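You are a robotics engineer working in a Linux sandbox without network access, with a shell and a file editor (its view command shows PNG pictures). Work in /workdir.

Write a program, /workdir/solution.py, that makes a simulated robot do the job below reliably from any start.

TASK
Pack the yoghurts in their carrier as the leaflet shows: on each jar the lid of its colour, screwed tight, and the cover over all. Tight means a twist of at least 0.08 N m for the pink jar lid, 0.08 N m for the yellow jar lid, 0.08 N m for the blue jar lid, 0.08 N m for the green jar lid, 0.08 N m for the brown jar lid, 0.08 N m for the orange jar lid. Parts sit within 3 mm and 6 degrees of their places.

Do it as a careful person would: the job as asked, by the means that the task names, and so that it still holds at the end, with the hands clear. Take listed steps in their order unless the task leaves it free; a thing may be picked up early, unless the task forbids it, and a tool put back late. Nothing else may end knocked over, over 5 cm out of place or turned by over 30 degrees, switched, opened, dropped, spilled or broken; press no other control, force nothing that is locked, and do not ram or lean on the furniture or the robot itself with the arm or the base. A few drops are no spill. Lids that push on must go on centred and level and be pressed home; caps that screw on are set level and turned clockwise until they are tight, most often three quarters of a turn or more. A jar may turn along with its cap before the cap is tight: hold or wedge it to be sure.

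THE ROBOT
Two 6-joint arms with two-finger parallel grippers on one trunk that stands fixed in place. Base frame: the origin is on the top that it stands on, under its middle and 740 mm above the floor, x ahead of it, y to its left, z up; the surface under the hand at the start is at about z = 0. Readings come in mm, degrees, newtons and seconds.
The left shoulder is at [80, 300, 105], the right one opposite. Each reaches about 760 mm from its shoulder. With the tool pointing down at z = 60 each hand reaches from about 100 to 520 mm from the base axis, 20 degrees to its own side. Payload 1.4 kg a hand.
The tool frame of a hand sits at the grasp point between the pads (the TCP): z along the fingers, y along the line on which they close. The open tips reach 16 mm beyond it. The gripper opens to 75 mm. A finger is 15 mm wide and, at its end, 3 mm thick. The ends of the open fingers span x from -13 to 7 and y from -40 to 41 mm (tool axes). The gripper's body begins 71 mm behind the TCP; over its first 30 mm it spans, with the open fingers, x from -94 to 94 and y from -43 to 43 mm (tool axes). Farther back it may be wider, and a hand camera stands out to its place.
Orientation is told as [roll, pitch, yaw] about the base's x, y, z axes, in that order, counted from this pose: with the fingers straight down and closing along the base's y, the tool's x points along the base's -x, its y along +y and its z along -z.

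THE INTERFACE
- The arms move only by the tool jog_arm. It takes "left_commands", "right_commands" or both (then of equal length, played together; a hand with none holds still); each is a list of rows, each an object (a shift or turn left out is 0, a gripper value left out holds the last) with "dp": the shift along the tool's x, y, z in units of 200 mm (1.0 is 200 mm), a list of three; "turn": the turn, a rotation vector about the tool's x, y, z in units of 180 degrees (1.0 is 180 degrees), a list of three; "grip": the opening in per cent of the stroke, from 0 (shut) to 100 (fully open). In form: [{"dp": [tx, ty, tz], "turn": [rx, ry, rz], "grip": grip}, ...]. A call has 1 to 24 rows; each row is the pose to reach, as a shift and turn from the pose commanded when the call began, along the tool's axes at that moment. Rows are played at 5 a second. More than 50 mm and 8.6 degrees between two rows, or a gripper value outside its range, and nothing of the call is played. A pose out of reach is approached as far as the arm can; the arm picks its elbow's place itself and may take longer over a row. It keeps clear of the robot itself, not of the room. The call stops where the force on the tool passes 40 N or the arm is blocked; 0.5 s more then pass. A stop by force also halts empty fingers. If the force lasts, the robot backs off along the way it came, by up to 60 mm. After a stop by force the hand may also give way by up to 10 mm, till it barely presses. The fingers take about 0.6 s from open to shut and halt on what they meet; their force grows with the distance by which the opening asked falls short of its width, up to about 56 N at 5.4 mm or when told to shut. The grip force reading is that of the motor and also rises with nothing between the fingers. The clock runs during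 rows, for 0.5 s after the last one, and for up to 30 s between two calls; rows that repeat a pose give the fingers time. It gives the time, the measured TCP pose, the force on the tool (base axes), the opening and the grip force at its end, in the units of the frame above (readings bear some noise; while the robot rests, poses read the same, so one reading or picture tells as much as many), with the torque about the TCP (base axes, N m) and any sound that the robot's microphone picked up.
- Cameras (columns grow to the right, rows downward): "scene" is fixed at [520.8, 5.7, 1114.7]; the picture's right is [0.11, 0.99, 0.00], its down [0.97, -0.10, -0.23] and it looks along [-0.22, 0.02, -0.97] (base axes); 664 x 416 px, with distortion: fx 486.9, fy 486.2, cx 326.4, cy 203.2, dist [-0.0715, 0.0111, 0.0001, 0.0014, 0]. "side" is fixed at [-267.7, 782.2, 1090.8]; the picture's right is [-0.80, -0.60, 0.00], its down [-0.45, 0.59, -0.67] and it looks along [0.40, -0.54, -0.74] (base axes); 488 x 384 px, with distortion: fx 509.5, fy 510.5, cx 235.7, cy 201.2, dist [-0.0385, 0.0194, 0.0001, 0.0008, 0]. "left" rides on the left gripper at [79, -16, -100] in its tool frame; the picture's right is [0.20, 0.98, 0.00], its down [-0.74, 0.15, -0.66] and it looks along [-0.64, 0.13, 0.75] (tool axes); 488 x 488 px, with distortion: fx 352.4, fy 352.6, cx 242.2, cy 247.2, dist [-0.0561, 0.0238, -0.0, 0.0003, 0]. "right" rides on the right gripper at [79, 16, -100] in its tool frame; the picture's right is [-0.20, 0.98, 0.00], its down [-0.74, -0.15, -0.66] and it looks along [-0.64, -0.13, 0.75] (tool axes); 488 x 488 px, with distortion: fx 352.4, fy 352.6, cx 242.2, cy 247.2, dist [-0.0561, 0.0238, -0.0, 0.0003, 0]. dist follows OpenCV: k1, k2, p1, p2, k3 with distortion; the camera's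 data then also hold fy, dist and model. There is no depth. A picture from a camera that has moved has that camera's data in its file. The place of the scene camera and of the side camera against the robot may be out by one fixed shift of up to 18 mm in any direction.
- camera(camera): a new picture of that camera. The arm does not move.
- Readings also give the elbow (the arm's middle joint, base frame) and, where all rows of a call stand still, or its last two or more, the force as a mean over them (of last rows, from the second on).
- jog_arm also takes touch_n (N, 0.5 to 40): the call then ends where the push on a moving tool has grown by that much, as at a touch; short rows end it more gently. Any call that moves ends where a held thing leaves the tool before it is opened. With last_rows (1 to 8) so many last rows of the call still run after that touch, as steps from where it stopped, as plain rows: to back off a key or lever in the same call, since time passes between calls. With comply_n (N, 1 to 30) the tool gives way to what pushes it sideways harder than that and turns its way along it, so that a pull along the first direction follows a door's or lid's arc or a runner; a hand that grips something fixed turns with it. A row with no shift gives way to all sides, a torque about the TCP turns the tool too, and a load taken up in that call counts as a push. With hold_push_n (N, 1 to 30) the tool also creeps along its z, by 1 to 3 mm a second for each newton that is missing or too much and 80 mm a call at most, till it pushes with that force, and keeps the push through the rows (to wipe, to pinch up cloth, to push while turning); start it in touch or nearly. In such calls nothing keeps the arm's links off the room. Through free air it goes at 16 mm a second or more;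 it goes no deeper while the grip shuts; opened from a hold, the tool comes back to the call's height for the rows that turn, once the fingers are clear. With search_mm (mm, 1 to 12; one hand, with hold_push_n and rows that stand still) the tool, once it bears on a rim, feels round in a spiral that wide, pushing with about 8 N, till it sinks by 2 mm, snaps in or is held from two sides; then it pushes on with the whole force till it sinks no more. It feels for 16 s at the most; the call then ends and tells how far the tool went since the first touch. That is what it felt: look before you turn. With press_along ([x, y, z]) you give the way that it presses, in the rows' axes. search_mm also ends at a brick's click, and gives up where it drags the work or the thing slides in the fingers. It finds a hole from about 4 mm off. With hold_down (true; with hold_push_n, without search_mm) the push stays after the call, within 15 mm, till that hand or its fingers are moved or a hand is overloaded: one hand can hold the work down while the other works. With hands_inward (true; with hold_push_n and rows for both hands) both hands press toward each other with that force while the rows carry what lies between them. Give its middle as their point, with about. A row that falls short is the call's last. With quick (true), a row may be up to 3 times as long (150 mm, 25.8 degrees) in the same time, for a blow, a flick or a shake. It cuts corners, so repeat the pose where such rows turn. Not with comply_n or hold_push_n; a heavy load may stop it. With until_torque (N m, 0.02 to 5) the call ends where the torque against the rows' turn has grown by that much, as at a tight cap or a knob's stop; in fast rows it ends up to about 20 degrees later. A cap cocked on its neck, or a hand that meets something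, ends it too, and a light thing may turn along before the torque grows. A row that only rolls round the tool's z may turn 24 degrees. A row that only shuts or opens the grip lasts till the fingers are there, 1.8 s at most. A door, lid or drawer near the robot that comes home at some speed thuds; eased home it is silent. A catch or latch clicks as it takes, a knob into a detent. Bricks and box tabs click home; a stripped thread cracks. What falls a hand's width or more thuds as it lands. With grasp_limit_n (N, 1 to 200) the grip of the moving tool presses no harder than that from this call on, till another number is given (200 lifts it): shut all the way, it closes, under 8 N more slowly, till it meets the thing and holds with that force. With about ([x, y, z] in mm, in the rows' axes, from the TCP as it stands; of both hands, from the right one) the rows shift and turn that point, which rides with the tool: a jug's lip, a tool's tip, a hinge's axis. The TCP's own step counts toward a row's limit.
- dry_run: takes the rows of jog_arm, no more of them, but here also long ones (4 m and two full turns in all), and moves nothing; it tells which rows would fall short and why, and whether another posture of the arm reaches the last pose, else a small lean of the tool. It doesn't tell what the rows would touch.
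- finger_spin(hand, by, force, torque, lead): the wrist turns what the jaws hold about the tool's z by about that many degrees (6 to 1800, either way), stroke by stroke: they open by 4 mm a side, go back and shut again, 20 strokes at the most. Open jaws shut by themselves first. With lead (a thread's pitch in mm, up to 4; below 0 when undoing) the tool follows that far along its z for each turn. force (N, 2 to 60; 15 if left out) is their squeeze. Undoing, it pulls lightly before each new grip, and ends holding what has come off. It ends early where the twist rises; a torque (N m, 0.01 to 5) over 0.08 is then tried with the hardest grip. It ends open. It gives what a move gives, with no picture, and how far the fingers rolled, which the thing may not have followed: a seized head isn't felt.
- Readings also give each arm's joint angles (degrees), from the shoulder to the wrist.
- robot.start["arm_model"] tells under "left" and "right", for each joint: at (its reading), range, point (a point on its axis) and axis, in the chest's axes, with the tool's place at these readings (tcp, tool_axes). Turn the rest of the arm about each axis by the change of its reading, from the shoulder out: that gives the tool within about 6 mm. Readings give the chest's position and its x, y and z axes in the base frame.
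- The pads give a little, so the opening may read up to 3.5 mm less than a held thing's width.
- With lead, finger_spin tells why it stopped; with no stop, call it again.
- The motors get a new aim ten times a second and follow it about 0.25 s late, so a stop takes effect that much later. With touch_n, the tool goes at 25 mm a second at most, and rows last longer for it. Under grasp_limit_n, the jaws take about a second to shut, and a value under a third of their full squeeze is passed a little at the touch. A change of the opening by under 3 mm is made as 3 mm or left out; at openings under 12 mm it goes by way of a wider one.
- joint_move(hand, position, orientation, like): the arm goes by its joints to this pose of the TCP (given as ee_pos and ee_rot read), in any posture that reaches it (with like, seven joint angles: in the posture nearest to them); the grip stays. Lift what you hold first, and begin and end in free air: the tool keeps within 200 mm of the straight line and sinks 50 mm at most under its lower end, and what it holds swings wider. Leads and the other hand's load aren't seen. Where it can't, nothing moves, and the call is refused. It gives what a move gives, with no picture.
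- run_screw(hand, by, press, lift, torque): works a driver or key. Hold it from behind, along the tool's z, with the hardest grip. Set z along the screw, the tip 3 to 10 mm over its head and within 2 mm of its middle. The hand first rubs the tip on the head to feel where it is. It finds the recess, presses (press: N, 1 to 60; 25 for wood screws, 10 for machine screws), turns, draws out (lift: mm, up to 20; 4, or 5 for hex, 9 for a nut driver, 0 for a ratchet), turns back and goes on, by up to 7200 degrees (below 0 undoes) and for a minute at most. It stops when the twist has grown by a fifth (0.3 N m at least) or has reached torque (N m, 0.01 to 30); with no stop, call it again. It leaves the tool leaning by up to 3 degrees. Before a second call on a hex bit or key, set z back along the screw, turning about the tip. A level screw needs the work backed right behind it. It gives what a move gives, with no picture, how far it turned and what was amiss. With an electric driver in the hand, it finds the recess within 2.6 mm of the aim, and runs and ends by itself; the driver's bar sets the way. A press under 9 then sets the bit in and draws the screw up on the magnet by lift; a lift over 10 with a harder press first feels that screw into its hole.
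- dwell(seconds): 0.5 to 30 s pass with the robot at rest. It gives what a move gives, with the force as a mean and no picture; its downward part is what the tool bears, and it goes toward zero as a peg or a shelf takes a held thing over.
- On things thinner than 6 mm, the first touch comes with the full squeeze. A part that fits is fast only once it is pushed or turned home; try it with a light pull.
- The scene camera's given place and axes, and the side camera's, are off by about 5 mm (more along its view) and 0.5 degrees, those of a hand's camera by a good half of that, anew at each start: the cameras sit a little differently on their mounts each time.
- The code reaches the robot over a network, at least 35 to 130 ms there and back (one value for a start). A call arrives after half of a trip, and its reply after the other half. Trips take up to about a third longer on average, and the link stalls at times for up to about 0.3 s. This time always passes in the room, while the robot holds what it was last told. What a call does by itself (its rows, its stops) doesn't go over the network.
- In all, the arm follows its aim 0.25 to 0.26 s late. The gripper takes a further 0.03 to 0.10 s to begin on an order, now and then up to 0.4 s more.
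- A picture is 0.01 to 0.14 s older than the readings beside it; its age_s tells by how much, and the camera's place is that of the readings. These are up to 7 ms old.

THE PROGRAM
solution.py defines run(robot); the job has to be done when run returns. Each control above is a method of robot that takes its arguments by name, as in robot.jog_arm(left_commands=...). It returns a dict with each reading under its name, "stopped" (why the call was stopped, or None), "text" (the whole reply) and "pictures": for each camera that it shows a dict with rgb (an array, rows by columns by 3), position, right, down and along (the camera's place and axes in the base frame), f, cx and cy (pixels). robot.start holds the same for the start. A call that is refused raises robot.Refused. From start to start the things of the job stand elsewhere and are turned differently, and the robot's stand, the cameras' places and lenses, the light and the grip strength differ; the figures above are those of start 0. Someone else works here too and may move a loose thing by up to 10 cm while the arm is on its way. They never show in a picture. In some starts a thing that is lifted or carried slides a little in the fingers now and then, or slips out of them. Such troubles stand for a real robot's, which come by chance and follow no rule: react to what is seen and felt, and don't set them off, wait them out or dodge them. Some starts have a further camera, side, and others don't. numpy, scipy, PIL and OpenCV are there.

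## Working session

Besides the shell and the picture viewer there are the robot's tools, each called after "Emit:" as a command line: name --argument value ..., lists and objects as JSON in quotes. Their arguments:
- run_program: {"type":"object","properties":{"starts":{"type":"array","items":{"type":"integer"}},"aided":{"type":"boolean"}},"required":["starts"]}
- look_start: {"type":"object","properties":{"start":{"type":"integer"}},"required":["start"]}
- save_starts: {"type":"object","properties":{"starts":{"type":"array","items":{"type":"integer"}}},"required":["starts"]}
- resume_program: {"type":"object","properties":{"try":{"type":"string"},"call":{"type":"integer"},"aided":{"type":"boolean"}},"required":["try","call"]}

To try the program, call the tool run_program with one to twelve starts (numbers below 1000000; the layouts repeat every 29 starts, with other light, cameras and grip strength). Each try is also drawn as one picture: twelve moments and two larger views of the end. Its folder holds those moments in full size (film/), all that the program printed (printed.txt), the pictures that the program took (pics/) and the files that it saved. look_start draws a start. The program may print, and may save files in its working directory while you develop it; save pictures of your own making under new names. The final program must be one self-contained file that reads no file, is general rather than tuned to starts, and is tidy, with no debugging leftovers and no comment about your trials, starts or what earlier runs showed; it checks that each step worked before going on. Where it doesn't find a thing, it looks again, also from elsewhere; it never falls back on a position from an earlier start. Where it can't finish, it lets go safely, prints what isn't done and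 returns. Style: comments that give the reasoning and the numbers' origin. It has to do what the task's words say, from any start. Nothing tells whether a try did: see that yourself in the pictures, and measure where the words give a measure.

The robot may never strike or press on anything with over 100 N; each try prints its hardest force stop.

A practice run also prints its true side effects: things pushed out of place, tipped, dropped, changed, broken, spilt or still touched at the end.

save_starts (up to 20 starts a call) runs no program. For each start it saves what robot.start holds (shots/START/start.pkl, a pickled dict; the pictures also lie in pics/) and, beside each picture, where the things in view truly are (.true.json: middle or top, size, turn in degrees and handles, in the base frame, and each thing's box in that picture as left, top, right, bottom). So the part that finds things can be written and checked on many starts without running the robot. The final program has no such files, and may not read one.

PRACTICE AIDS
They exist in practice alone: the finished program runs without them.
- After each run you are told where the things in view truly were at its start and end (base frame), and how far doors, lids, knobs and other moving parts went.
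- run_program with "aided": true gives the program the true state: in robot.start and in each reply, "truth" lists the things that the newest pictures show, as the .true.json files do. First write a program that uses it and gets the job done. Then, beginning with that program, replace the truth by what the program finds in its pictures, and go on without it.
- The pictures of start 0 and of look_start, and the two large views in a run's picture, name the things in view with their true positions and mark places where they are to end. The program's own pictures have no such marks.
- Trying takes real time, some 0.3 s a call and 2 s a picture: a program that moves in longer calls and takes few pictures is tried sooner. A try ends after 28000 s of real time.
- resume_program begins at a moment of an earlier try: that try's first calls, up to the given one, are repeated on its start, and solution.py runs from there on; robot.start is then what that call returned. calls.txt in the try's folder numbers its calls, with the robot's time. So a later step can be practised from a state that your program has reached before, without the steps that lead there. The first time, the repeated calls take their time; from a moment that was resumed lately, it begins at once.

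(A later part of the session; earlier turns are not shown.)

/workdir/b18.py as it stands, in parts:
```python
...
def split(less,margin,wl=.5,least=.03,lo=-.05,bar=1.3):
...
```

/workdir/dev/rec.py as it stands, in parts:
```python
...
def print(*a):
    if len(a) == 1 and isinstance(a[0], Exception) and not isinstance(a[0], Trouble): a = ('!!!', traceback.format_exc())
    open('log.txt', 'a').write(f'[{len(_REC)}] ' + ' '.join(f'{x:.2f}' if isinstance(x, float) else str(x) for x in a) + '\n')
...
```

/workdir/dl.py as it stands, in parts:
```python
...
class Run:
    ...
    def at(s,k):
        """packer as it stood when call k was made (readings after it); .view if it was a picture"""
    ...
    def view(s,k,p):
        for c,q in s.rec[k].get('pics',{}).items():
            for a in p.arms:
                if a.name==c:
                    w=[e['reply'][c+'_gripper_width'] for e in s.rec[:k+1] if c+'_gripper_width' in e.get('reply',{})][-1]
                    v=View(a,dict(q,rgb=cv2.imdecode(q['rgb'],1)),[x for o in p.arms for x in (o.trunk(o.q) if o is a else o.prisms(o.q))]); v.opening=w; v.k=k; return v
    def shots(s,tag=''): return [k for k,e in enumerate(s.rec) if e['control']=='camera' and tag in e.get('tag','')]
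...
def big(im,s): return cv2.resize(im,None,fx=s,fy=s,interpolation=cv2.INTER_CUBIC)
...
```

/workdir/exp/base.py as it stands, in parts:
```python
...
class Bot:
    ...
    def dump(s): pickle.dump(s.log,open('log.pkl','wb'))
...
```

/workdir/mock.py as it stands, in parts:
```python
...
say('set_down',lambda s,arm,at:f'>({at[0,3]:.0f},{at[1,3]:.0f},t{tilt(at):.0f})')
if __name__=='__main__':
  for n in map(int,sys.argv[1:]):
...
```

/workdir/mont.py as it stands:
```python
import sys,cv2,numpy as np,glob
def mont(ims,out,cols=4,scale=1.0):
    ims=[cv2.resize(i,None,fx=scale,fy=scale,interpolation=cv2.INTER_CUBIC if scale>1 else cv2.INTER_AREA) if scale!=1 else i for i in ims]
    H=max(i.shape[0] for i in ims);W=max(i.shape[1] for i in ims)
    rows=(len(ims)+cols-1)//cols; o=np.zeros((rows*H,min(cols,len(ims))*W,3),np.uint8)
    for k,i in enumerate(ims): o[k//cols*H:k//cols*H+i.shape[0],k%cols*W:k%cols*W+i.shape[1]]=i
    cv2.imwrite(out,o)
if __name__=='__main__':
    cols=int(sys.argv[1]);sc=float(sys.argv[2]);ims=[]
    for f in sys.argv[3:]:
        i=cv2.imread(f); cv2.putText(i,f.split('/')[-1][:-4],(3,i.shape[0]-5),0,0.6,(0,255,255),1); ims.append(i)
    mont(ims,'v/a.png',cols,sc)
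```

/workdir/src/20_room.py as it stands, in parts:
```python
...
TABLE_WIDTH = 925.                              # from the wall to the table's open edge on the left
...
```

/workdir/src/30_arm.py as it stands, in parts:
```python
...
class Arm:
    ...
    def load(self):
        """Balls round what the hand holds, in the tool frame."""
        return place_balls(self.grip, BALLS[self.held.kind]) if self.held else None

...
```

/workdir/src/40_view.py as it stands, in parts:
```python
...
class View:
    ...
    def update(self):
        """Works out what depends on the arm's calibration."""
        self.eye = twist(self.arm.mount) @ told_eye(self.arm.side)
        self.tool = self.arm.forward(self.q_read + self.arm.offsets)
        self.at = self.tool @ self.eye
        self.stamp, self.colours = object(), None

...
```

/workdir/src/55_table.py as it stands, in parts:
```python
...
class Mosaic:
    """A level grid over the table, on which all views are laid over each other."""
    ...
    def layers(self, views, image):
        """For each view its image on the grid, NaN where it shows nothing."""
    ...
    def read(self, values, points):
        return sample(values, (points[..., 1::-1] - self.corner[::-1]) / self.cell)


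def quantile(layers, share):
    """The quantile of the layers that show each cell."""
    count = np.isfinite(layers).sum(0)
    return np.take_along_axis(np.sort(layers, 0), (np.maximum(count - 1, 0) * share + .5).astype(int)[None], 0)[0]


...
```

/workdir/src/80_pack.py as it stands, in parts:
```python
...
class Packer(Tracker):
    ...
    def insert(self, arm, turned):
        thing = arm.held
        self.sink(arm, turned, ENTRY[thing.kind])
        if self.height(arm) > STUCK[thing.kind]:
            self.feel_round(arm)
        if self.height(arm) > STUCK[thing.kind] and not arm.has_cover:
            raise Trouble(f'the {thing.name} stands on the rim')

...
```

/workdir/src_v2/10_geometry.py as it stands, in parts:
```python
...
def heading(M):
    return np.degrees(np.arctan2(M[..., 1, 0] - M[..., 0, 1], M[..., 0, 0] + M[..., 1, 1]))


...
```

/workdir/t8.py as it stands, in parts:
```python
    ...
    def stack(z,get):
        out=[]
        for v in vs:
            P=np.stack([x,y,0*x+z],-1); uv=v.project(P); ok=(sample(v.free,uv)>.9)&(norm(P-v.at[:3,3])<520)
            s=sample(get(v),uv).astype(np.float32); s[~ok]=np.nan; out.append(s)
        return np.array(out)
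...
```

```bash
cd /workdir && cat src/75_track.py; awk -F'[][]' -v a=0 -v b=200 '$2>=a && $2<=b' runs/022_start51/log.txt | cut -c1-220
```

```text
# ---------------------------------------------------------------- knowing where the things are

class Tracker(Observer):
    """Finds the things, and checks in every picture that they are still where they were."""

    def in_the_way(self, *but):
        """Prisms round the things that may hide something, a little lean so that they spare their own edges."""
        prisms = [prism for thing in self.room.things if thing.at is not None and thing not in but
                  for prism in thing.prisms(less=2.5)]
        return prisms + [prism for arm in self.arms if arm.held not in but for prism in arm.load_prisms(arm.q)]

    def survey(self):
        self.wake()
        views = self.calibrate_on_carrier()
        for view in self.sweep(self.table_cells(), earlier=list(views)):
            views.append(view)
            self.note_carrier(view, search=False)
        self.recalibrate(views)
        self.sightings.clear()
        self.room.board = see_board(views)
        self.room.leaflets, self.room.wall = see_fixtures(views, self.room.board)
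        self.find([thing for thing in self.room.things if thing.at is None], views)

    def resting(self, thing, at):
        """A prior for a thing that seems to stand flat, or None. Only on the board's rim is a slight tilt real."""
        floor, to_rim = (value[0] for value in self.room.floor_under(at[None, :3, 3]))
        height = floor + {'jar': JAR_HALF[2], 'lid': LID_HALF, 'cover': COVER_HALF[2]}[thing.kind]
        if tilt(at) > (14 if to_rim > 36 else 8) or at[2, 3] > height + 14:
            return None
        spread = 2.5 if to_rim > 6 else 12
        return lambda poses: np.c_[np.degrees(poses[:, :2, 2]), (poses[:, 2, 3] - height) / spread]

    def track(self, thing, views):
        """Updates a loose thing's pose, if the last of these views shows it about where it was."""
        prisms = self.in_the_way(thing)
        at, share = refit(thing, thing.at, views, self.resting(thing, thing.at), prisms)
        if share > .45:
            thing.at, thing.doubted = thing.alike(at, thing.at), False
        return share > .45

    def packed(self):
        return [thing for thing in self.room.things if thing.seat is not None]

    def laden_outline(self, at, view):
        """What is packed hides some of the carrier's edges, but has edges of its own."""
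        parts = [edges for thing in self.packed() for edges in moved_edges(outline_of(thing), at, thing.seat, view)]
        for edges in parts:
            edges.weight *= .5
        return carrier_outline(at, view) + parts

    def put_carrier(self, at):
        self.carrier.at = at
        for thing in self.packed():
            thing.at = at @ thing.seat

    def track_carrier(self, view):
        """Refines the carrier's pose from whatever shows of it, and tells whether nothing speaks against it.

        From one posture to the next an arm finds it within 1.5 mm and half a degree of the same place."""
        arm = view.arm
        self.put_carrier(arm.landmark)
        at, support = snap(arm.landmark, [view], self.laden_outline, (7, 5, 3, 2, 2),
                           staying_near(arm.landmark, 1.5, .5), self.in_the_way(self.carrier))
        on_steps, seen = support[0]
        if on_steps < .45 * (seen - 15):
            return False
        self.put_carrier(at)
        arm.landmark = arm.landmark @ twist(untwist(inv(arm.landmark) @ at) * on_steps / (on_steps + 100))
        return True

    def search_carrier(self, view):
        """Looks for the carrier anywhere in a view, and tells whether it is there."""
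        others = self.in_the_way(self.carrier, *self.packed())
        at = see_carrier(view, view.arm.landmark, True, outline=self.laden_outline, prisms=lambda at: others + [
            prism for thing in self.packed() for prism in thing.prisms(at @ thing.seat, 2.5)])
        if at is None:
            return False
        moved = untwist(inv(view.arm.landmark) @ at)
        if norm(moved[:2]) > 3 or abs(moved[5]) > 1:
            for arm in self.arms:
                arm.landmark = arm.landmark @ shift(*moved[:2]) @ turn(2, moved[5])
        self.put_carrier(view.arm.landmark)
        return True

    def track_held(self, view):
        """Updates the pose of the held lid or jar in the hand, where it may have slid or swung between the pads."""
        arm, thing = view.arm, view.arm.held
        across, play = (thing.side_held(arm.grip), 1.5) if arm.holds_squarely else (arm.grip[1, :3], 8)

        def colour_at(grips, loops):
            return np.array(loops[thing.kind].overlap(loop_pose(thing, view.tool @ grips), view, thing.colour))

        def size(grips):
            return (norm(arm.grip[:3, 3] - view.eye[:3, 3]) / norm(grips[..., :3, 3] - view.eye[:3, 3])) ** 2

        def fit(grip, reaches):
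            def between_pads(poses):
                now = inv(view.tool) @ poses
                return np.c_[now[:, 1, 3] / 1.5, np.degrees(now[:, 1, :3] - across) / play,
                             (now[:, :3, 3] - grip[:3, 3]) / 5, np.degrees(now[:, :3, 2] - grip[:3, 2]) / 5]

            at, share = refit(thing, view.tool @ grip, [view], between_pads, reaches=reaches, held=True)
            grip = inv(view.tool) @ at
            shown, coloured = colour_at(grip, SIDES)
            return share * coloured / (shown + 30) * min(size(grip), 1), grip

        worth, grip = fit(arm.grip, (3, 2, 1.5, 1, 1))
        if worth < .65:
            slips = np.array(combinations(*[np.arange(-21, 22, 3)] * 2, np.arange(-40, 41, 8)))
            grips = shift(slips[0], 0, slips[1]) @ pose(p=arm.grip[:3, 3]) @ turn(1, slips[2]) @ pose(arm.grip[:3, :3])
            gain = size(grips) * ([-.5, 1] @ (colour_at(grips, SIDES) + colour_at(grips, LOOPS)))
            gain -= [1, 1, .25] @ slips ** 2 / 12
            worth += .03
            for count in range(24):
                best = np.argmax(gain)
                gain[[1, 1, .2] @ (slips - slips[:, [best]]) ** 2 < 50] = -np.inf
                worth, grip = max((worth, grip), fit(grips[best], (4, 3, 2, 1, 1)), key=lambda fit: fit[0])
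                if worth > .72 - count / 200:
                    break
        if norm(untwist(inv(grip) @ arm.grip)[:5]) > 3:         # the prior has held it back
            worth, grip = max((worth - .05, grip), fit(grip, (3, 2, 1, 1)), key=lambda fit: fit[0])
        if worth > .5:
            arm.grip = thing.alike(grip, arm.grip)
        return worth > .5

    def track_cover(self, view, guess, swing_axis=None):
        """The pose of the cover over the carrier, or None. The guess rests on the other arm's calibration, and
        the cover may have swung between that arm's pads."""
        def fit(start):
            at, support = snap(start, [view], hovering_outline(self.carrier.at), (10, 7, 4, 2.5, 1.5, 1.5),
                               staying_near(start, 4, 1.5), self.in_the_way(self.cover))
            return support[0, 0] / (support[0, 1] + 6), at

        share, at = fit(guess)
        if share < .65 and swing_axis is not None:
            swings = swing_axis @ shift(*combinations((-10, 0, 10), [0], (0, 7))) @ turn(1, np.c_[[-12, -6, 0, 6, 12]])
            fits = [fit(start) for start in (swings @ inv(swing_axis) @ guess).reshape(-1, 4, 4)]
            share, at = max([(share + .05, at)] + fits, key=lambda fit: fit[0])
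        return at if share > .45 else None

    def notice(self, view):
        """Doubts the things that should show plainly in this view and don't."""
        for thing in self.room.things if self.room.board is not None else ():
            if thing.at is None or thing.seat is not None or thing.doubted or thing.doubts > 1:
                continue
            if norm(thing.at[:3, 3] - view.at[:3, 3]) > 400:
                continue
            prisms = self.in_the_way(thing)
            if thing.kind in LOOPS:
                at, loop = loop_pose(thing, thing.at), LOOPS[thing.kind]
                shown, coloured = loop.overlap(at, view, thing.colour)
                gone = shown > 450 and coloured < .2 * shown and not hidden(view, carry(at, loop.ring[::4]), prisms).any()
            else:
                outline = cover_outline if thing is self.cover else carrier_outline
                on_steps, seen = snap(thing.at, [view], outline, (5, 3, 1.5), level_prior(2), prisms)[1][0]
                gone = seen > (50 if thing is self.cover else 120) and on_steps < .4 * seen
            if gone:
                thing.doubt()

    def look_closely(self, place, thing, unlike=(), arm=None):
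        """A view of a thing at a place, from a side unlike the given camera positions, by this arm if it can."""
        large = thing.kind not in LOOPS
        points = sunflower(12) * 125 + np.outer(np.resize([-45, 45], 12), UP) if large else sunflower(12) * 42
        points = place + np.r_[np.zeros((1, 3)), points]
        axis = UP if thing.at is None else thing.at[:3, 2]
        options = []
        for candidate in self.free_arms():
            q, cost = self.viewpoints(candidate, [place], (260, 310, 360) if large else (180, 215, 250, 300, 360))
            if len(q):
                shows, way = self.in_sight(candidate, q, points, [thing])
                cost += 10 * (1 - shows.mean(1)) + (norm(way[:, 0]) / (260 if large else 170)) ** 2
                cost += 4 * crowding(np.sin(np.radians(angle_between(way[:, 0], axis))), .7)
                cost += sum(3 * crowding(angle_between(way[:, 0], camera - place), 45) for camera in unlike)
                options.append((candidate, q, cost + (norm(q - candidate.q) / 200) ** 2 + 2 * (candidate is not arm)))
        for option in sorted(options, key=lambda option: option[2].min()):
            view = self.look_from(*option)
            if view:
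                return [view]
        return []

    def look_twice(self, place, thing, arm=None):
        views = self.look_closely(place, thing, arm=arm)
        return views + self.look_closely(place, thing, [view.at[:3, 3] for view in views], arm)

    def weigh_mouth(self, jar, at, views):
        """The pose with the mouth at the end that all looks so far speak for. A good look is worth about 0.06."""
        jar.evidence = min(jar.evidence + mouth_up(jar.colour, loop_pose(jar, at), views) * min(len(views), 2), .3)
        at, jar.evidence = at if jar.evidence >= 0 else upended(at), abs(jar.evidence)
        return at

    def accept(self, thing, worth, at, views):
        if worth <= .35:
            return False
        if thing is not self.cover:
            views = best_views(views, at[:3, 3], thing.colour)
        if thing.kind == 'jar':
            along = 0 if thing.at is None else thing.at[:3, 2] @ at[:3, 2]
            if abs(along) < .85:
                thing.evidence = .1 * (tilt(at) < 65)
            at = self.weigh_mouth(thing, upended(at) if along <= -.85 else at, views)
        thing.at = at
        self.track(thing, views)
        thing.doubted = worth < .5
        return True

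    def identify(self, things, views):
        """Finds these things in the views. Places that have a missing colour but no clear shape get a closer look."""
        if self.cover in things:
            self.accept(self.cover, *see_cover(views, self.room, self.carrier.at), views[-1:])
        unclear = []
        for colour in POCKETS:
            pair = self.lids[colour], self.jars[colour]

            def missing():
                return [thing for thing in pair if thing in things and thing.at is None]

            def known():
                return [thing for thing in pair if thing.at is not None]

            for place in colour_places(views, colour, self.room, known) if missing() else ():
                worth, at, thing = max(((*find_pot(thing, place, views), thing) for thing in missing()),
                                       key=lambda fit: fit[0])
                if not self.accept(thing, worth, at, views):
                    unclear.append((place, pair))
                if not missing():
                    break
        for place, pair in unclear:
            missing = [thing for thing in pair if thing in things and thing.at is None]
            close = self.look_twice(place, missing[0]) if missing else []
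            known = [thing for thing in pair if thing.at is not None]
            for place in colour_places(close, pair[0].colour, self.room, lambda: known):
                worth, at, thing = max(((*find_pot(thing, place, close), thing) for thing in missing),
                                       key=lambda fit: fit[0])
                if self.accept(thing, worth, at, close):
                    break

    def find(self, things, views=(), near=None):
        """Looks for things: in the given views, near a place, and then all over the table, twice."""
        for thing in things:
            thing.at, thing.doubted = None, False
        cells = self.table_cells()
        areas = [cells, cells] if near is None else [cells[norm((cells - near)[:, :2]) < 150], cells, cells]
        views = list(views)
        while True:
            if views:
                self.identify([thing for thing in things if thing.at is None], views)
            if not areas or all(thing.at is not None for thing in things):
                return
            views = list(self.sweep(areas.pop(0), 2.))

    def find_carrier_again(self):
        tried, self.carrier.doubted = [], False
        for way in 0, 0, 100, 100, 100:
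            place = self.carrier.at[:3, 3] + way * rot(2, 120 * len(tried))[:, 0]
            for view in self.look_closely(place, self.carrier, tried):
                if self.search_carrier(view):
                    return
                tried.append(view.at[:3, 3])
        raise Trouble('the carrier was not found again')

    def locate(self, thing, arm=None, unlike=()):
        """Makes sure of a loose thing's pose by looking at it anew, and gives the views that show it."""
        for _ in range(2):
            if thing.at is None:
                self.find([thing])
            if thing.at is None:
                break
            before = thing.at
            views = self.look_closely(before[:3, 3], thing, unlike, arm)
            sure = views and not thing.doubted and (thing.kind != 'jar' or tilt(before) < 30)
            if sure and self.track(thing, views) and norm(untwist(inv(before) @ thing.at)) < 9:
                return views
            views += self.look_closely(before[:3, 3], thing, [view.at[:3, 3] for view in views], arm)
            if views:
                fit = fit_cover(before, views) if thing is self.cover else find_pot(thing, before[:3, 3], views)
                if self.accept(thing, *fit, views):
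                    thing.doubted = False
                    thing.doubts *= norm((thing.at - before)[:3, 3]) < 15
                    return views
            self.find([thing], views, before[:3, 3])
            if thing.at is not None and norm((thing.at - before)[:3, 3]) < 10:          # it is just hard to see
                thing.doubted = False
                return views
        thing.losses += 1
        raise Trouble(f'the {thing.name} was not found')

    def review(self):
        """Looks after the things that are in doubt."""
        for thing in self.room.things:
            if thing.doubted and thing is self.carrier:
                self.find_carrier_again()
            elif thing.doubted and thing.at is not None:
                self.locate(thing)
[73] find ['cover', 'pink jar', 'yellow jar']
[141] survey -> 
   pink jar [181. 328.  46.] tilt 21 err [ 2. -0.  2.] truetilt 18 doubted
   blue jar [155. 176.  37.] tilt 0 err [-2.  1. -1.] truetilt 0 doubted
[141] pack ==== pink jar real 497 cpu 77 mem 358
[146] locate -> 2 views pink jar [177. 328.  48.] tilt 20 err [-2. -0.  4.] truetilt 18
[151] locate -> 2 views blue jar [155. 179.  39.] tilt 1 err [-2.  4.  1.] truetilt 0
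[156] locate -> 2 views green jar [ 442. -411.   51.] tilt 1 err [-3. -3.  1.] truetilt 0
[160] locate -> 2 views orange jar [591. -67.  32.] tilt 74 err [ 9. -1.  0.] truetilt 77
[164] locate -> 2 views pink lid [ 561. -340.   24.] tilt 17 err [ 2. -5.  9.] truetilt 18
[168] locate -> 2 views brown lid [ 353. -433.   22.] tilt 27 err [-2. -3.  4.] truetilt 27
[174] locate -> 2 views orange lid [217.  36.  21.] tilt 1 err [-2.  1.  1.] truetilt 0
[180] locate -> 2 views pink jar [176. 327.  48.] tilt 21 err [-3. -1.  4.] truetilt 18
[181] take left pitch 15 h 4 askew 19
[183] the pink jar is not where it was
[188] locate -> 2 views pink jar [180. 327.  47.] tilt 21 err [ 1. -1.  3.] truetilt 18
[191] locate -> 1 views pink jar [182. 326.  45.] tilt 25 err [ 3. -2.  1.] truetilt 18
[192] take left pitch 15 h 4 askew 19
[195] the pink jar is not where it was
```

```bash
cd /workdir && cat > /tmp/a.py <<'E'
import sys; sys.path.insert(0,'/workdir')
from dl import *
r=Run('022_start51')
ks=[k for k in r.shots('') if k<73]
p=r.at(75)
views=[]
for k in ks:
    q=r.at(k); v=q.view
    for a in p.arms:
        if a.name==v.arm.name: v.arm=a
    v.update(); views.append(v)
m=Mosaic(0,2.5)
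im=np.stack([quantile(m.layers(views,lambda v:np.ascontiguousarray(v.rgb[...,c]).astype(np.float32)),.5) for c in (2,1,0)],-1)
im=np.nan_to_num(im*1.3).clip(0,255).astype(np.uint8)
b=np.clip(quantile(m.layers(views, lambda view: view.blueness), .3), -.35, -.1)
b=cv2.cvtColor((np.nan_to_num((b+.35)/.25)*255).astype(np.uint8),cv2.COLOR_GRAY2BGR)
for I in im,b:
    for y in (p.room.wall[1,3]+14,): 
        j=int((y+600)/2.5); I[::4,j]=(0,0,255)
mont([big(im,2),big(b,2)],'m235.png',1)
print(p.room.wall,p.room.leaflets)
E
python3 /tmp/a.py; ls runs/022_start51/film
```

```text
[[   1.     -0.      0.    370.77]
 [   0.      1.      0.   -528.01]
 [   0.      0.      1.      0.  ]
 [   0.      0.      0.      1.  ]] [array([[   1.  ,   -0.  ,    0.  ,  608.77],
       [   0.  ,    1.  ,    0.  , -246.01],
       [   0.  ,    0.  ,    1.  ,    0.  ],
       [   0.  ,    0.  ,    0.  ,    1.  ]]), array([[  1.  ,  -0.  ,   0.  , 600.77],
       [  0.  ,   1.  ,   0.  , 193.99],
       [  0.  ,   0.  ,   1.  ,   0.  ],
       [  0.  ,   0.  ,   0.  ,   1.  ]])]
00_0s.png
01_44s.png
02_100s.png
03_186s.png
04_265s.png
05_415s.png
06_572s.png
07_875s.png
08_1029s.png
09_1202s.png
10_1483s.png
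11_1699s.png
```

View /workdir/m235.png

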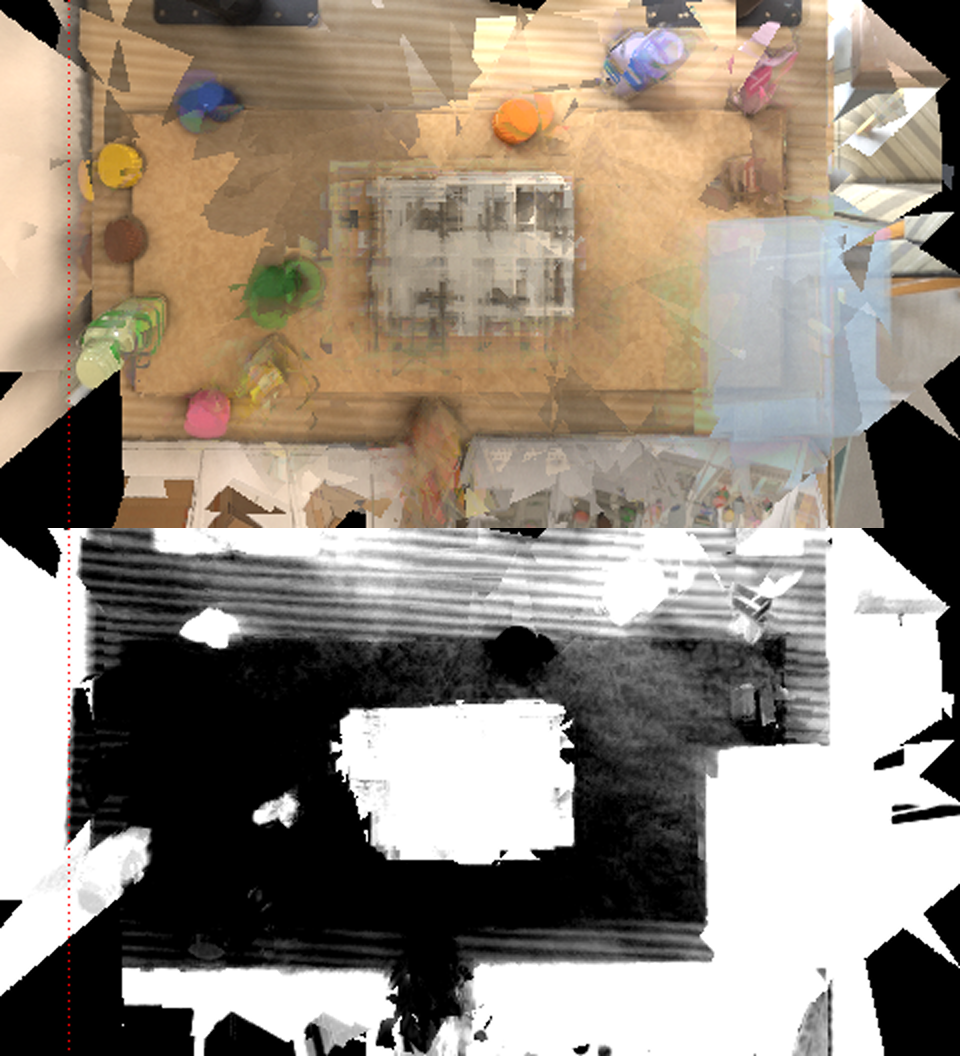

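View /workdir/runs/022_start51/film/09_1202s.png

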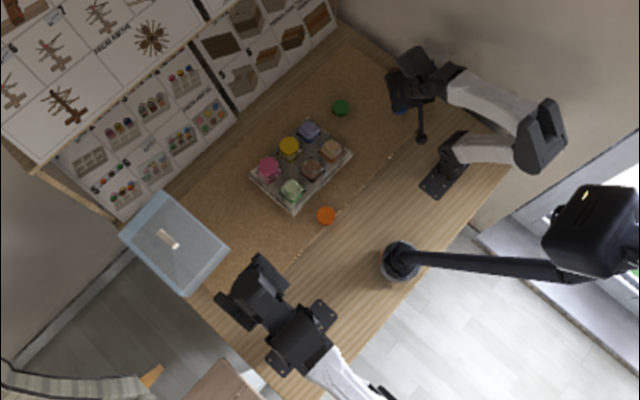

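```bash
cd /workdir && ls runs/*/rec.pkl | sed 's/runs.//;s/.rec.pkl//' | tr '\n' ' '; cat > mos.py <<'E'
import sys; sys.path.insert(0,'/workdir')
from dl import *
import pickle,os
def survey_views(name):
    r=Run(name)
    kb=next(k for k,e in enumerate(r.rec) if e.get('state') and e['state']['room'][0] is not None)
    p=r.at(kb); views=[]
    for k in [k for k in r.shots('') if k<kb][2:]:
        v=r.at(k).view
        for a in p.arms:
            if a.name==v.arm.name: v.arm=a
        v.update(); views.append(v)
    return p,views
if __name__=='__main__':
    os.makedirs('mos',exist_ok=True)
    for f in sorted(glob.glob('runs/0[12][0-9]_*/rec.pkl')):
        name=f.split('/')[1]
        if int(name[:3])<17 or os.path.exists(f'mos/{name}.pkl'): continue
        try: p,views=survey_views(name)
        except Exception as e: print(name,'skip',repr(e)); continue
        m=Mosaic(0,2.5)
        L={n:m.layers(views,fn).astype(np.float16) for n,fn in (('b',lambda v:v.blueness),('l',lambda v:v.lightness))}
        rgb=np.stack([quantile(m.layers(views,lambda v:np.ascontiguousarray(v.rgb[...,c]).astype(np.float32)),.5) for c in (2,1,0)],-1)
        import gzip
        pickle.dump(dict(L,rgb=np.nan_to_num(rgb).astype(np.uint8),room=(p.room.board,p.room.wall,p.room.leaflets),bases=[a.base for a in p.arms]),open(f'mos/{name}.pkl','wb'))
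        print(name,len(views),flush=True)
E
timeout 570 python3 mos.py | tail -50; du -sh mos; df -h /workdir | tail -1
```

```text
011_start15 011_start19 011_start23 012_start11 012_start13 012_start14 012_start17 012_start22 012_start25 012_start27 012_start9 013_start0 013_start12 013_start6 015_start1 015_start10 015_start11 015_start13 015_start14 015_start2 015_start4 015_start7 015_start8 015_start9 016_start11 016_start14 016_start15 016_start19 016_start2 016_start25 016_start28 016_start4 019_start11 019_start17 019_start2 019_start23 019_start27 019_start28 019_start3 019_start5 020_start11 021_start16 021_start29 021_start30 021_start35 021_start36 021_start37 021_start38 021_start39 021_start41 022_start42 022_start46 022_start47 022_start49 022_start50 022_start51 022_start52 022_start53 022_start55 022_start65 019_start11 29
019_start17 31
019_start2 31
019_start23 30
019_start27 30
019_start28 29
019_start3 29
019_start5 29
118M	mos
/dev/vda        252G  9.6G   72G  12% /Traceback (most recent call last):
  File "/workdir/mos.py", line 23, in <module>
    rgb=np.stack([quantile(m.layers(views,lambda v:np.ascontiguousarray(v.rgb[...,c]).astype(np.float32)),.5) for c in (2,1,0)],-1)
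                  ~~~~~~~~^^^^^^^^^^^^^^^^^^^^^^^^^^^^^^^^^^^^^^^^^^^^^^^^^^^^^^^^^^^^^^^^^^^^^^^^^^^^^^^^^^^
  File "/workdir/src/55_table.py", line 29, in quantile
    return np.take_along_axis(np.sort(layers, 0), (np.maximum(count - 1, 0) * share + .5).astype(int)[None], 0)[0]
           ~~~~~~~~~~~~~~~~~~^^^^^^^^^^^^^^^^^^^^^^^^^^^^^^^^^^^^^^^^^^^^^^^^^^^^^^^^^^^^^^^^^^^^^^^^^^^^^^^^^^
    return arr[_make_along_axis_idx(arr_shape, indices, axis)]
           ~~~^^^^^^^^^^^^^^^^^^^^^^^^^^^^^^^^^^^^^^^^^^^^^^^^
IndexError: index 0 is out of bounds for axis 0 with size 0
```

```bash
cd /workdir && sed -i "s/if int(name\[:3\])<17 or/if int(name[:3]) in (11,12,13,20) or/" mos.py && sed -i "s/        m=Mosaic(0,2.5)/        if not views: continue\n        m=Mosaic(0,2.5)/" mos.py && timeout 575 python3 mos.py | tail -50 | tr '\n' ';'; du -sh mos
```

```text
015_start1 28;015_start10 28;015_start11 29;015_start13 29;015_start14 31;015_start2 30;015_start4 29;015_start7 31;015_start8 30;015_start9 28;016_start11 29;016_start14 30;016_start15 29;016_start19 31;016_start2 30;016_start25 29;016_start28 28;016_start4 30;021_start16 28;021_start29 28;021_start30 29;021_start35 29;021_start36 31;021_start37 29;021_start38 29;021_start39 30;021_start41 30;022_start42 28;022_start46 30;022_start47 31;022_start49 29;022_start50 30;022_start51 31;022_start52 30;022_start53 29;022_start55 29;022_start65 28;657M	mos
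```

```bash
cd /workdir && cat > /tmp/a.py <<'E'
import sys; sys.path.insert(0,'/workdir')
from dl import *
import pickle
ims=[]
fs=sorted(glob.glob('mos/*.pkl'))
for f in fs:
    d=pickle.load(open(f,'rb')); board,wall,leaf=d['room']
    im=d['rgb'].copy()
    im=(im*(150/np.median(im[60:180,150:330,2]))).clip(0,255).astype(np.uint8)
    xs=np.arange(60,720,10.)
    for x in xs:
        for off,c in ((14,(0,0,255)),(TABLE_WIDTH,(255,0,0))):
            y=wall[1,3]+off+np.tan(np.radians(heading(wall)))*(x-wall[0,3])
            im[int((x-60)/2.5),int(round((y+600)/2.5))]=c
    im=np.hstack([im[:220,20:100],im[:220,390:470]])
    im=big(im,1.5); cv2.putText(im,f[4:-4].replace('start',''),(3,12),0,.45,(0,255,255),1); ims.append(im)
mont(ims[:24],'m236.png',8); mont(ims[24:],'m237.png',8)
E
python3 /tmp/a.py
```

```text
(no output)
```

View /workdir/m236.png

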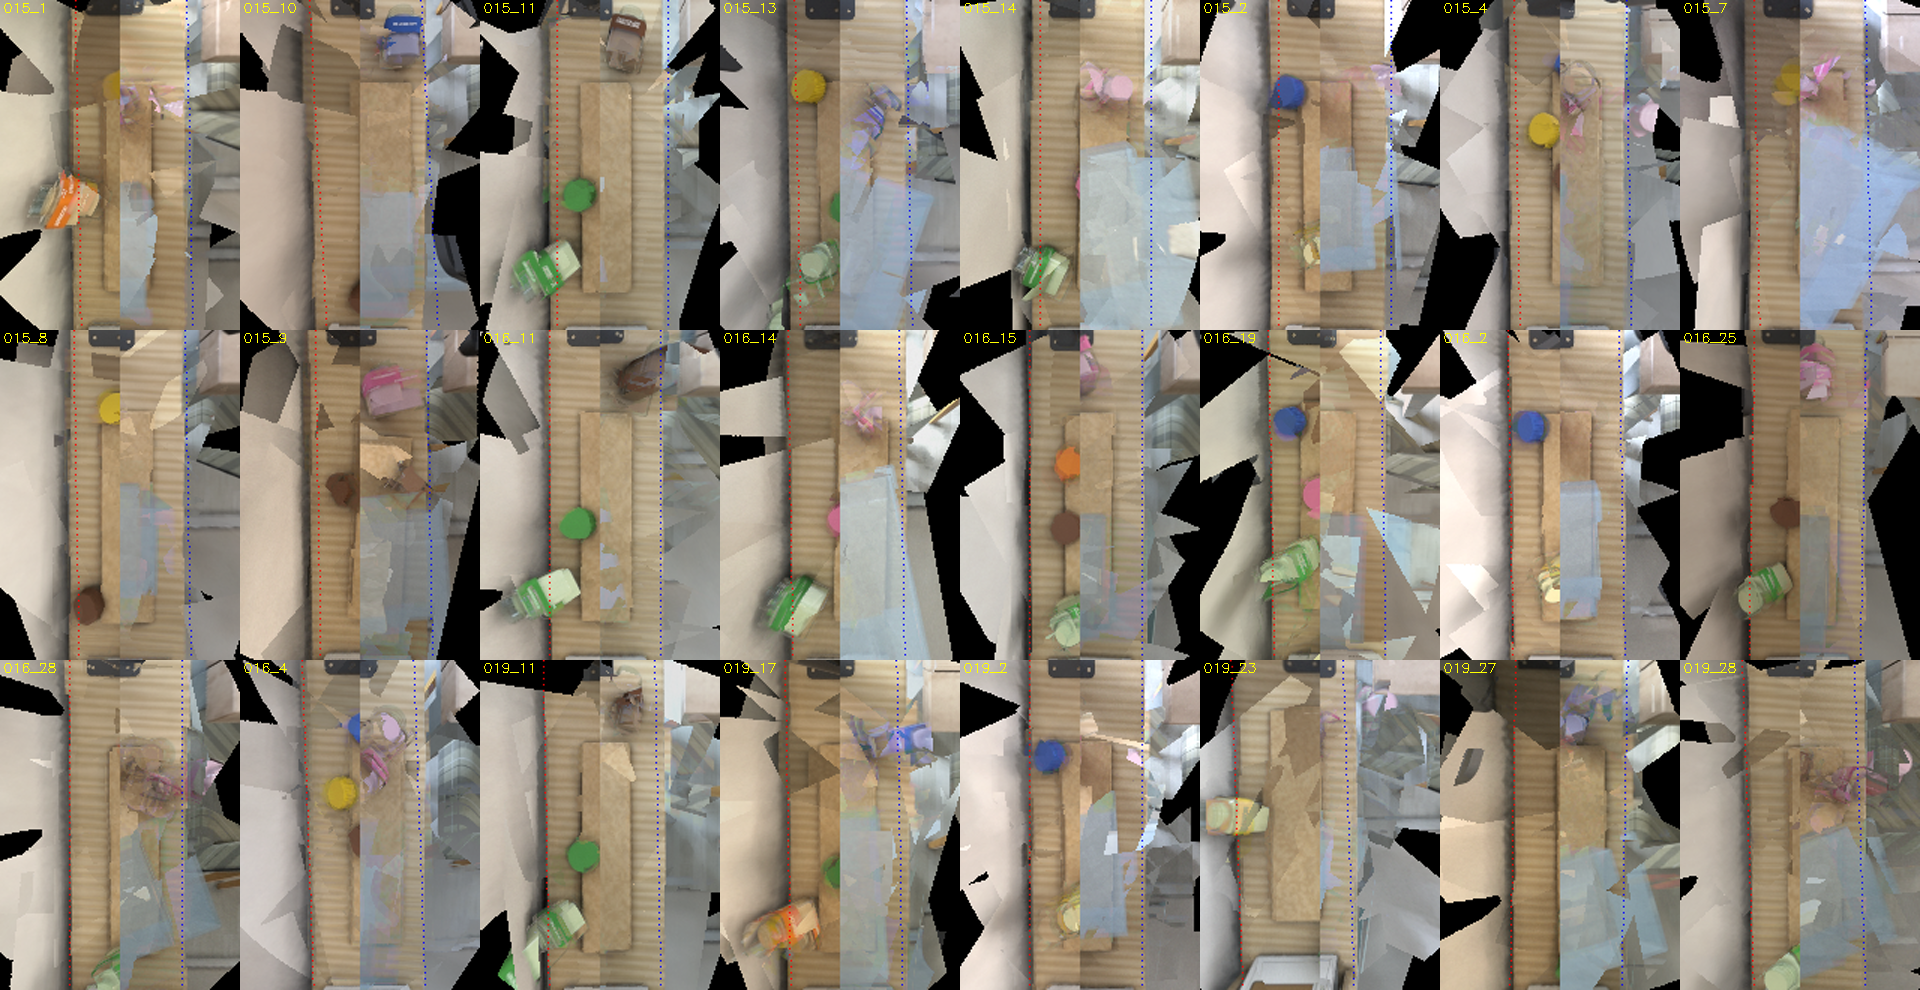

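View /workdir/m237.png

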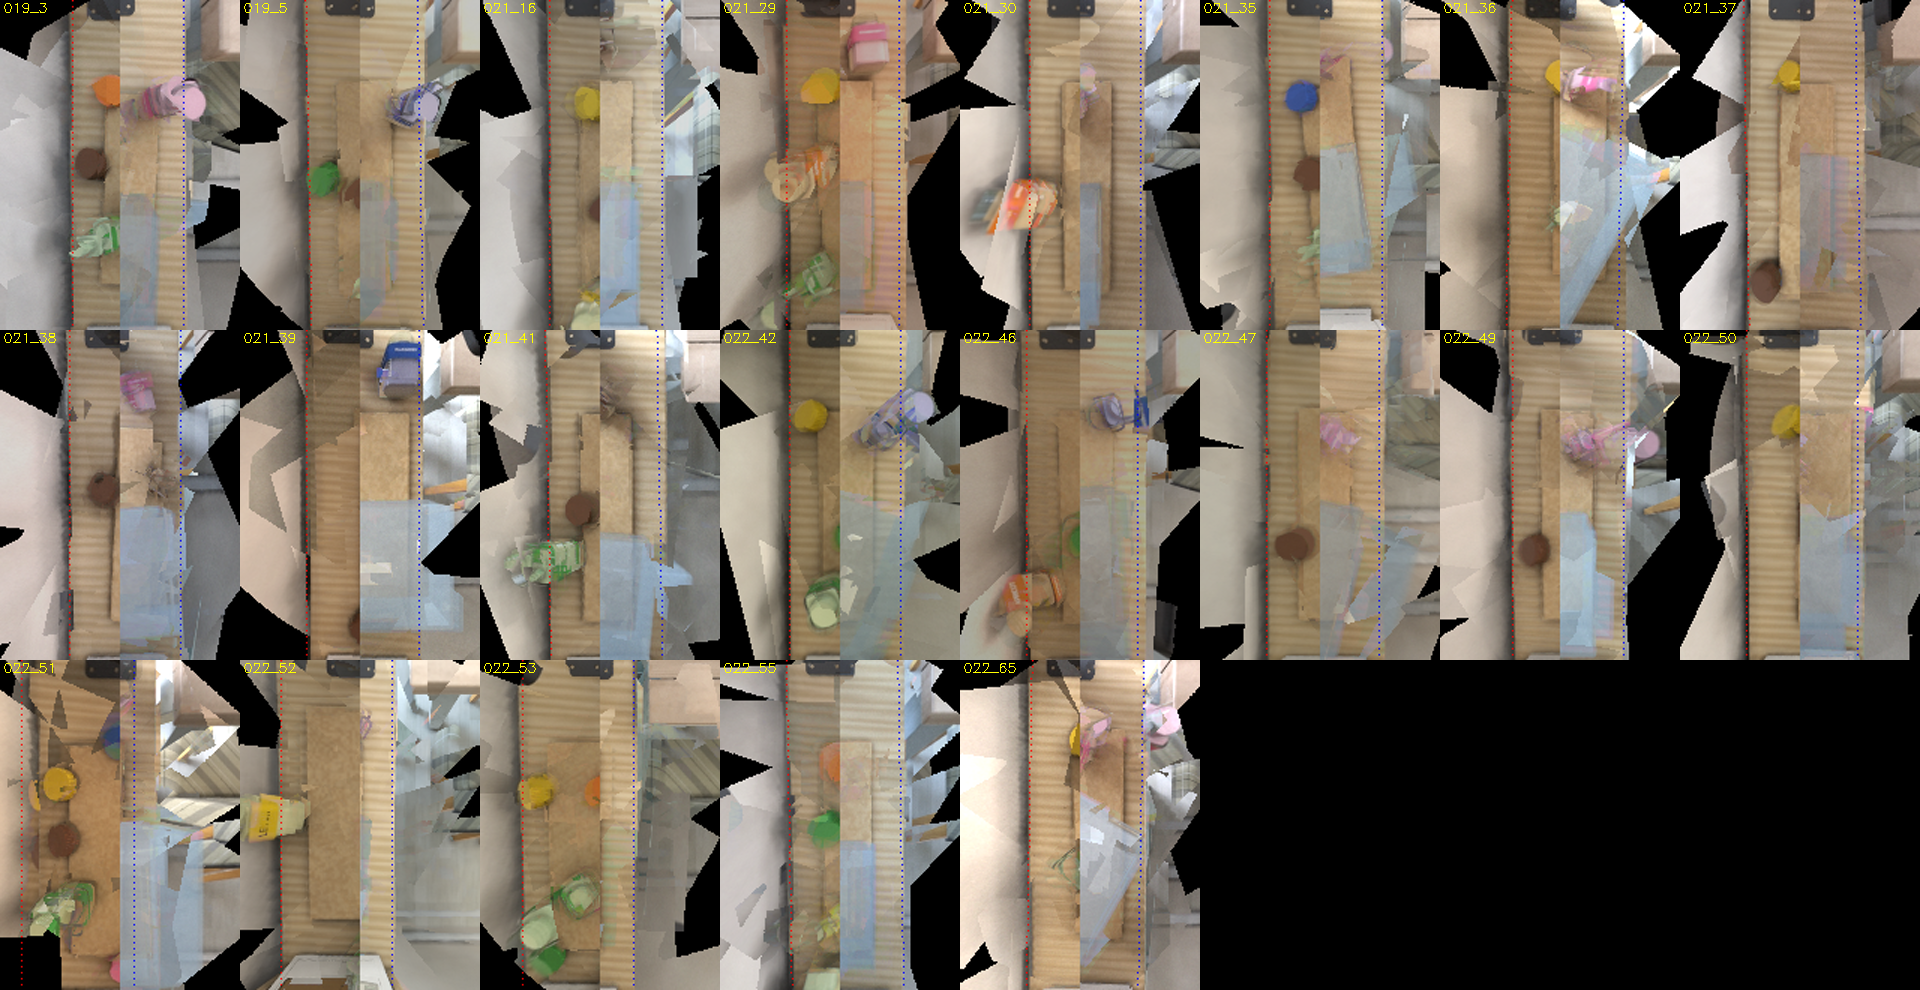

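```bash
cd /workdir && cat > /tmp/a.py <<'E'
import sys; sys.path.insert(0,'/workdir')
from dl import *
import pickle
m=Mosaic(0,2.5)
for f in sorted(glob.glob('mos/*.pkl')):
    d=pickle.load(open(f,'rb')); board,wall,leaf=d['room']
    b=np.clip(quantile(d['b'].astype(np.float32),.3),-.35,-.1)
    ys=np.arange(-560,-380,2.)
    def prof(img,ys,sgn,yaw,ds=(-15,-4,4,15)):
        xs=np.linspace(90,560,80)
        out=0
        for dd in ds:
            P=np.zeros((len(ys),80,3)); P[...,0]=xs; P[...,1]=ys[:,None]+sgn*dd+np.tan(np.radians(yaw))*(xs-370)
            out=out+np.sign(dd)*m.read(img,P)
        return np.nan_to_num(out).mean(1)
    best=[]
    for nm,yy,sg in (('R',ys,-1),('L',ys+920,1)):
        S=np.array([prof(b,yy,sg,yaw) for yaw in np.arange(-3,3.1,.5)])
        i,j=np.unravel_index(S.argmax(),S.shape); best.append((yy[j],-3+.5*i,S.max(),S))
    J=best[0][3]+best[1][3]; i,j=np.unravel_index(J.argmax(),J.shape)
    print(f[4:-4].ljust(12),'old %.0f %.1f'%(wall[1,3]+14,heading(wall)),' R %.0f %.1f %.2f'%best[0][:3],' L %.0f %.1f %.2f'%best[1][:3],' W',best[1][0]-best[0][0],' joint',ys[j],-3+.5*i,'leaf',[round(heading(l)) for l in leaf],'base',d['bases'][1][:2],d['bases'][0][:2])
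E
python3 /tmp/a.py
```

```text
015_start1   old -420 1.0  R -434 1.5 0.38  L 482 0.0 0.30  W 916.0  joint -434.0 1.5 leaf [1, 0] base [  61.26 -302.2 ] [ 66.03 296.89]
015_start10  old -419 3.0  R -432 3.0 0.35  L 482 0.5 0.21  W 914.0  joint -438.0 0.5 leaf [-1, -1] base [  59.89 -295.68] [ 65.28 299.94]
015_start11  old -423 0.0  R -436 -0.5 0.35  L 480 0.5 0.24  W 916.0  joint -436.0 0.0 leaf [-1, 0] base [  70.63 -305.15] [ 68.57 295.55]
015_start13  old -421 1.0  R -436 0.5 0.46  L 484 0.0 0.13  W 920.0  joint -436.0 0.5 leaf [-1, 1] base [  71.09 -299.79] [ 74.72 298.  ]
015_start14  old -418 0.0  R -432 0.0 0.36  L 480 0.5 0.15  W 912.0  joint -432.0 0.0 leaf [0, 1] base [  72.74 -302.73] [ 72.24 301.09]
015_start2   old -419 0.0  R -434 0.5 0.41  L 484 0.0 0.24  W 918.0  joint -436.0 0.0 leaf [0, 0] base [  57.93 -299.99] [ 70.25 299.92]
015_start4   old -422 1.0  R -436 0.0 0.37  L 480 0.0 0.24  W 916.0  joint -438.0 0.0 leaf [0, 0] base [  48.12 -297.95] [ 43.01 302.77]
015_start7   old -422 1.0  R -438 1.0 0.41  L 478 0.0 0.12  W 916.0  joint -438.0 1.0 leaf [-1, -1] base [  87.55 -305.79] [ 52.31 299.79]
015_start8   old -423 1.0  R -438 1.5 0.40  L 480 0.5 0.28  W 918.0  joint -438.0 1.0 leaf [0, 2] base [  48.56 -305.37] [ 66.61 303.4 ]
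015_start9   old -420 1.0  R -434 0.5 0.40  L 484 0.0 0.16  W 918.0  joint -434.0 1.0 leaf [-1, 0] base [  59.84 -300.21] [ 60.44 296.76]
016_start11  old -435 0.0  R -434 0.5 0.35  L 478 0.0 0.23  W 912.0  joint -438.0 1.5 leaf [-1, 0] base [  72.15 -306.06] [ 67.33 295.2 ]
016_start14  old -433 1.0  R -434 1.0 0.30  L 486 1.0 0.20  W 920.0  joint -434.0 1.0 leaf [-1, 1] base [  71.69 -301.84] [ 71.58 300.03]
016_start15  old -434 0.0  R -434 0.0 0.43  L 480 0.5 0.23  W 914.0  joint -434.0 0.0 leaf [0, -3] base [  60.16 -297.28] [ 57.55 297.02]
016_start19  old -432 1.0  R -432 1.0 0.32  L 480 -0.5 0.18  W 912.0  joint -432.0 1.5 leaf [-1, 0] base [  71.49 -301.21] [ 57.4  298.29]
016_start2   old -433 1.0  R -432 1.0 0.43  L 482 0.5 0.29  W 914.0  joint -436.0 0.5 leaf [0, 1] base [  58.18 -299.18] [ 71.47 298.33]
016_start25  old -432 -1.0  R -432 -1.0 0.32  L 480 0.5 0.22  W 912.0  joint -434.0 -1.5 leaf [-1, 1] base [  74.46 -297.33] [ 55.8 299.8]
016_start28  old -434 0.0  R -434 0.0 0.43  L 482 -1.0 0.31  W 916.0  joint -436.0 -0.5 leaf [0, 1] base [  46.98 -301.23] [ 47.97 302.67]
016_start4   old -437 2.0  R -438 2.0 0.36  L 484 -2.0 0.24  W 922.0  joint -438.0 1.5 leaf [0, 0] base [  48.49 -298.63] [ 42.26 304.13]
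019_start11  old -440 1.0  R -440 0.5 0.36  L 482 0.5 0.21  W 922.0  joint -440.0 0.5 leaf [-1, 1] base [  70.65 -307.06] [ 68.49 295.  ]
019_start17  old -437 1.0  R -438 3.0 0.32  L 488 -0.5 0.25  W 926.0  joint -436.0 1.0 leaf [-1, 0] base [  58.23 -300.62] [ 57.69 294.55]
019_start2   old -434 0.0  R -432 0.5 0.42  L 482 0.5 0.29  W 914.0  joint -436.0 0.0 leaf [-1, 1] base [  59.12 -299.61] [ 70.17 298.98]
019_start23  old -490 2.0  R -488 1.5 0.34  L 434 0.0 0.35  W 922.0  joint -486.0 0.5 leaf [0, 0] base [  66.02 -301.69] [ 61.76 302.65]
019_start27  old -430 -1.0  R -430 -0.5 0.33  L 482 0.5 0.24  W 912.0  joint -430.0 0.0 leaf [0, 0] base [  78.36 -300.62] [ 66.84 301.72]
019_start28  old -436 2.0  R -434 1.0 0.42  L 482 0.5 0.20  W 916.0  joint -436.0 1.0 leaf [1, 0] base [  47.22 -301.33] [ 47.56 303.13]
019_start3   old -431 0.0  R -432 0.5 0.36  L 482 0.0 0.21  W 914.0  joint -434.0 0.0 leaf [0, 0] base [  35.54 -301.25] [ 56.74 292.36]
019_start5   old -436 1.0  R -436 1.0 0.39  L 482 -1.0 0.23  W 918.0  joint -438.0 0.0 leaf [-1, 1] base [  49.13 -303.9 ] [ 66.63 301.39]
021_start16  old -434 0.0  R -434 1.0 0.42  L 480 0.5 0.24  W 914.0  joint -436.0 0.5 leaf [0, 0] base [  40.09 -301.89] [ 69.62 295.26]
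021_start29  old -439 0.0  R -438 1.5 0.35  L 482 0.0 0.20  W 920.0  joint -438.0 0.0 leaf [0, 0] base [  59.13 -302.29] [ 60.67 301.01]
021_start30  old -435 0.0  R -434 0.5 0.37  L 482 0.0 0.27  W 916.0  joint -436.0 0.0 leaf [0, 0] base [  60.88 -301.73] [ 65.47 297.96]
021_start35  old -434 0.0  R -434 0.5 0.45  L 482 0.5 0.34  W 916.0  joint -436.0 0.5 leaf [0, 1] base [  65.49 -297.4 ] [ 53.08 298.95]
021_start36  old -437 -1.0  R -438 0.0 0.43  L 482 0.5 0.15  W 920.0  joint -438.0 0.0 leaf [-1, -1] base [  86.5  -306.13] [ 52.15 301.48]
021_start37  old -440 1.0  R -440 1.0 0.38  L 480 0.0 0.25  W 920.0  joint -440.0 0.5 leaf [0, 3] base [  47.68 -303.83] [ 66.72 301.22]
021_start38  old -435 0.0  R -432 1.0 0.29  L 476 0.5 0.12  W 908.0  joint -434.0 1.0 leaf [0, 0] base [  57.67 -304.96] [ 66.5  297.25]
021_start39  old -439 0.0  R -438 1.0 0.39  L 468 -3.0 0.10  W 906.0  joint -438.0 1.0 leaf [-1, 0] base [  59.38 -294.27] [ 67.85 300.11]
021_start41  old -437 1.0  R -436 1.0 0.37  L 484 -0.5 0.28  W 920.0  joint -436.0 0.5 leaf [1, 1] base [  76.25 -302.96] [ 58.12 302.8 ]
022_start42  old -435 0.0  R -434 0.0 0.47  L 482 0.0 0.14  W 916.0  joint -436.0 0.0 leaf [0, 0] base [  71.42 -302.01] [ 74.24 298.83]
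022_start46  old -440 0.0  R -440 2.0 0.29  L 486 -1.5 0.22  W 926.0  joint -438.0 0.5 leaf [-1, 0] base [  59.66 -300.37] [ 58.32 295.4 ]
022_start47  old -439 0.0  R -438 0.0 0.44  L 478 -0.5 0.23  W 916.0  joint -440.0 -0.5 leaf [-1, 0] base [  60.6 -297.3] [ 67.55 296.69]
022_start49  old -431 0.0  R -432 0.5 0.45  L 482 -2.5 0.18  W 914.0  joint -432.0 0.5 leaf [-1, 1] base [  65.31 -305.07] [ 40.08 300.09]
022_start50  old -440 0.0  R -440 1.0 0.41  L 480 0.0 0.18  W 920.0  joint -440.0 0.5 leaf [0, -1] base [  39.61 -303.74] [ 67.13 294.75]
022_start51  old -514 0.0  R -514 -3.0 0.26  L 438 2.0 0.09  W 952.0  joint -514.0 -3.0 leaf [0, 0] base [  20.45 -299.69] [ 61.66 301.65]
022_start52  old -484 0.0  R -484 1.0 0.27  L 432 -0.5 0.30  W 916.0  joint -486.0 0.0 leaf [0, 0] base [  65.5  -299.47] [ 62.1  301.43]
022_start53  old -481 0.0  R -480 1.5 0.31  L 432 -0.5 0.30  W 912.0  joint -486.0 0.0 leaf [0, -1] base [  59.5  -294.53] [ 66.66 297.89]
022_start55  old -435 1.0  R -436 0.5 0.31  L 476 -1.0 0.16  W 912.0  joint -438.0 1.0 leaf [1, 1] base [  50.41 -301.97] [ 63.68 298.88]
022_start65  old -436 -1.0  R -436 0.5 0.46  L 482 -1.0 0.29  W 918.0  joint -436.0 0.0 leaf [-1, -1] base [  87.09 -306.31] [ 53.58 301.35]
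```

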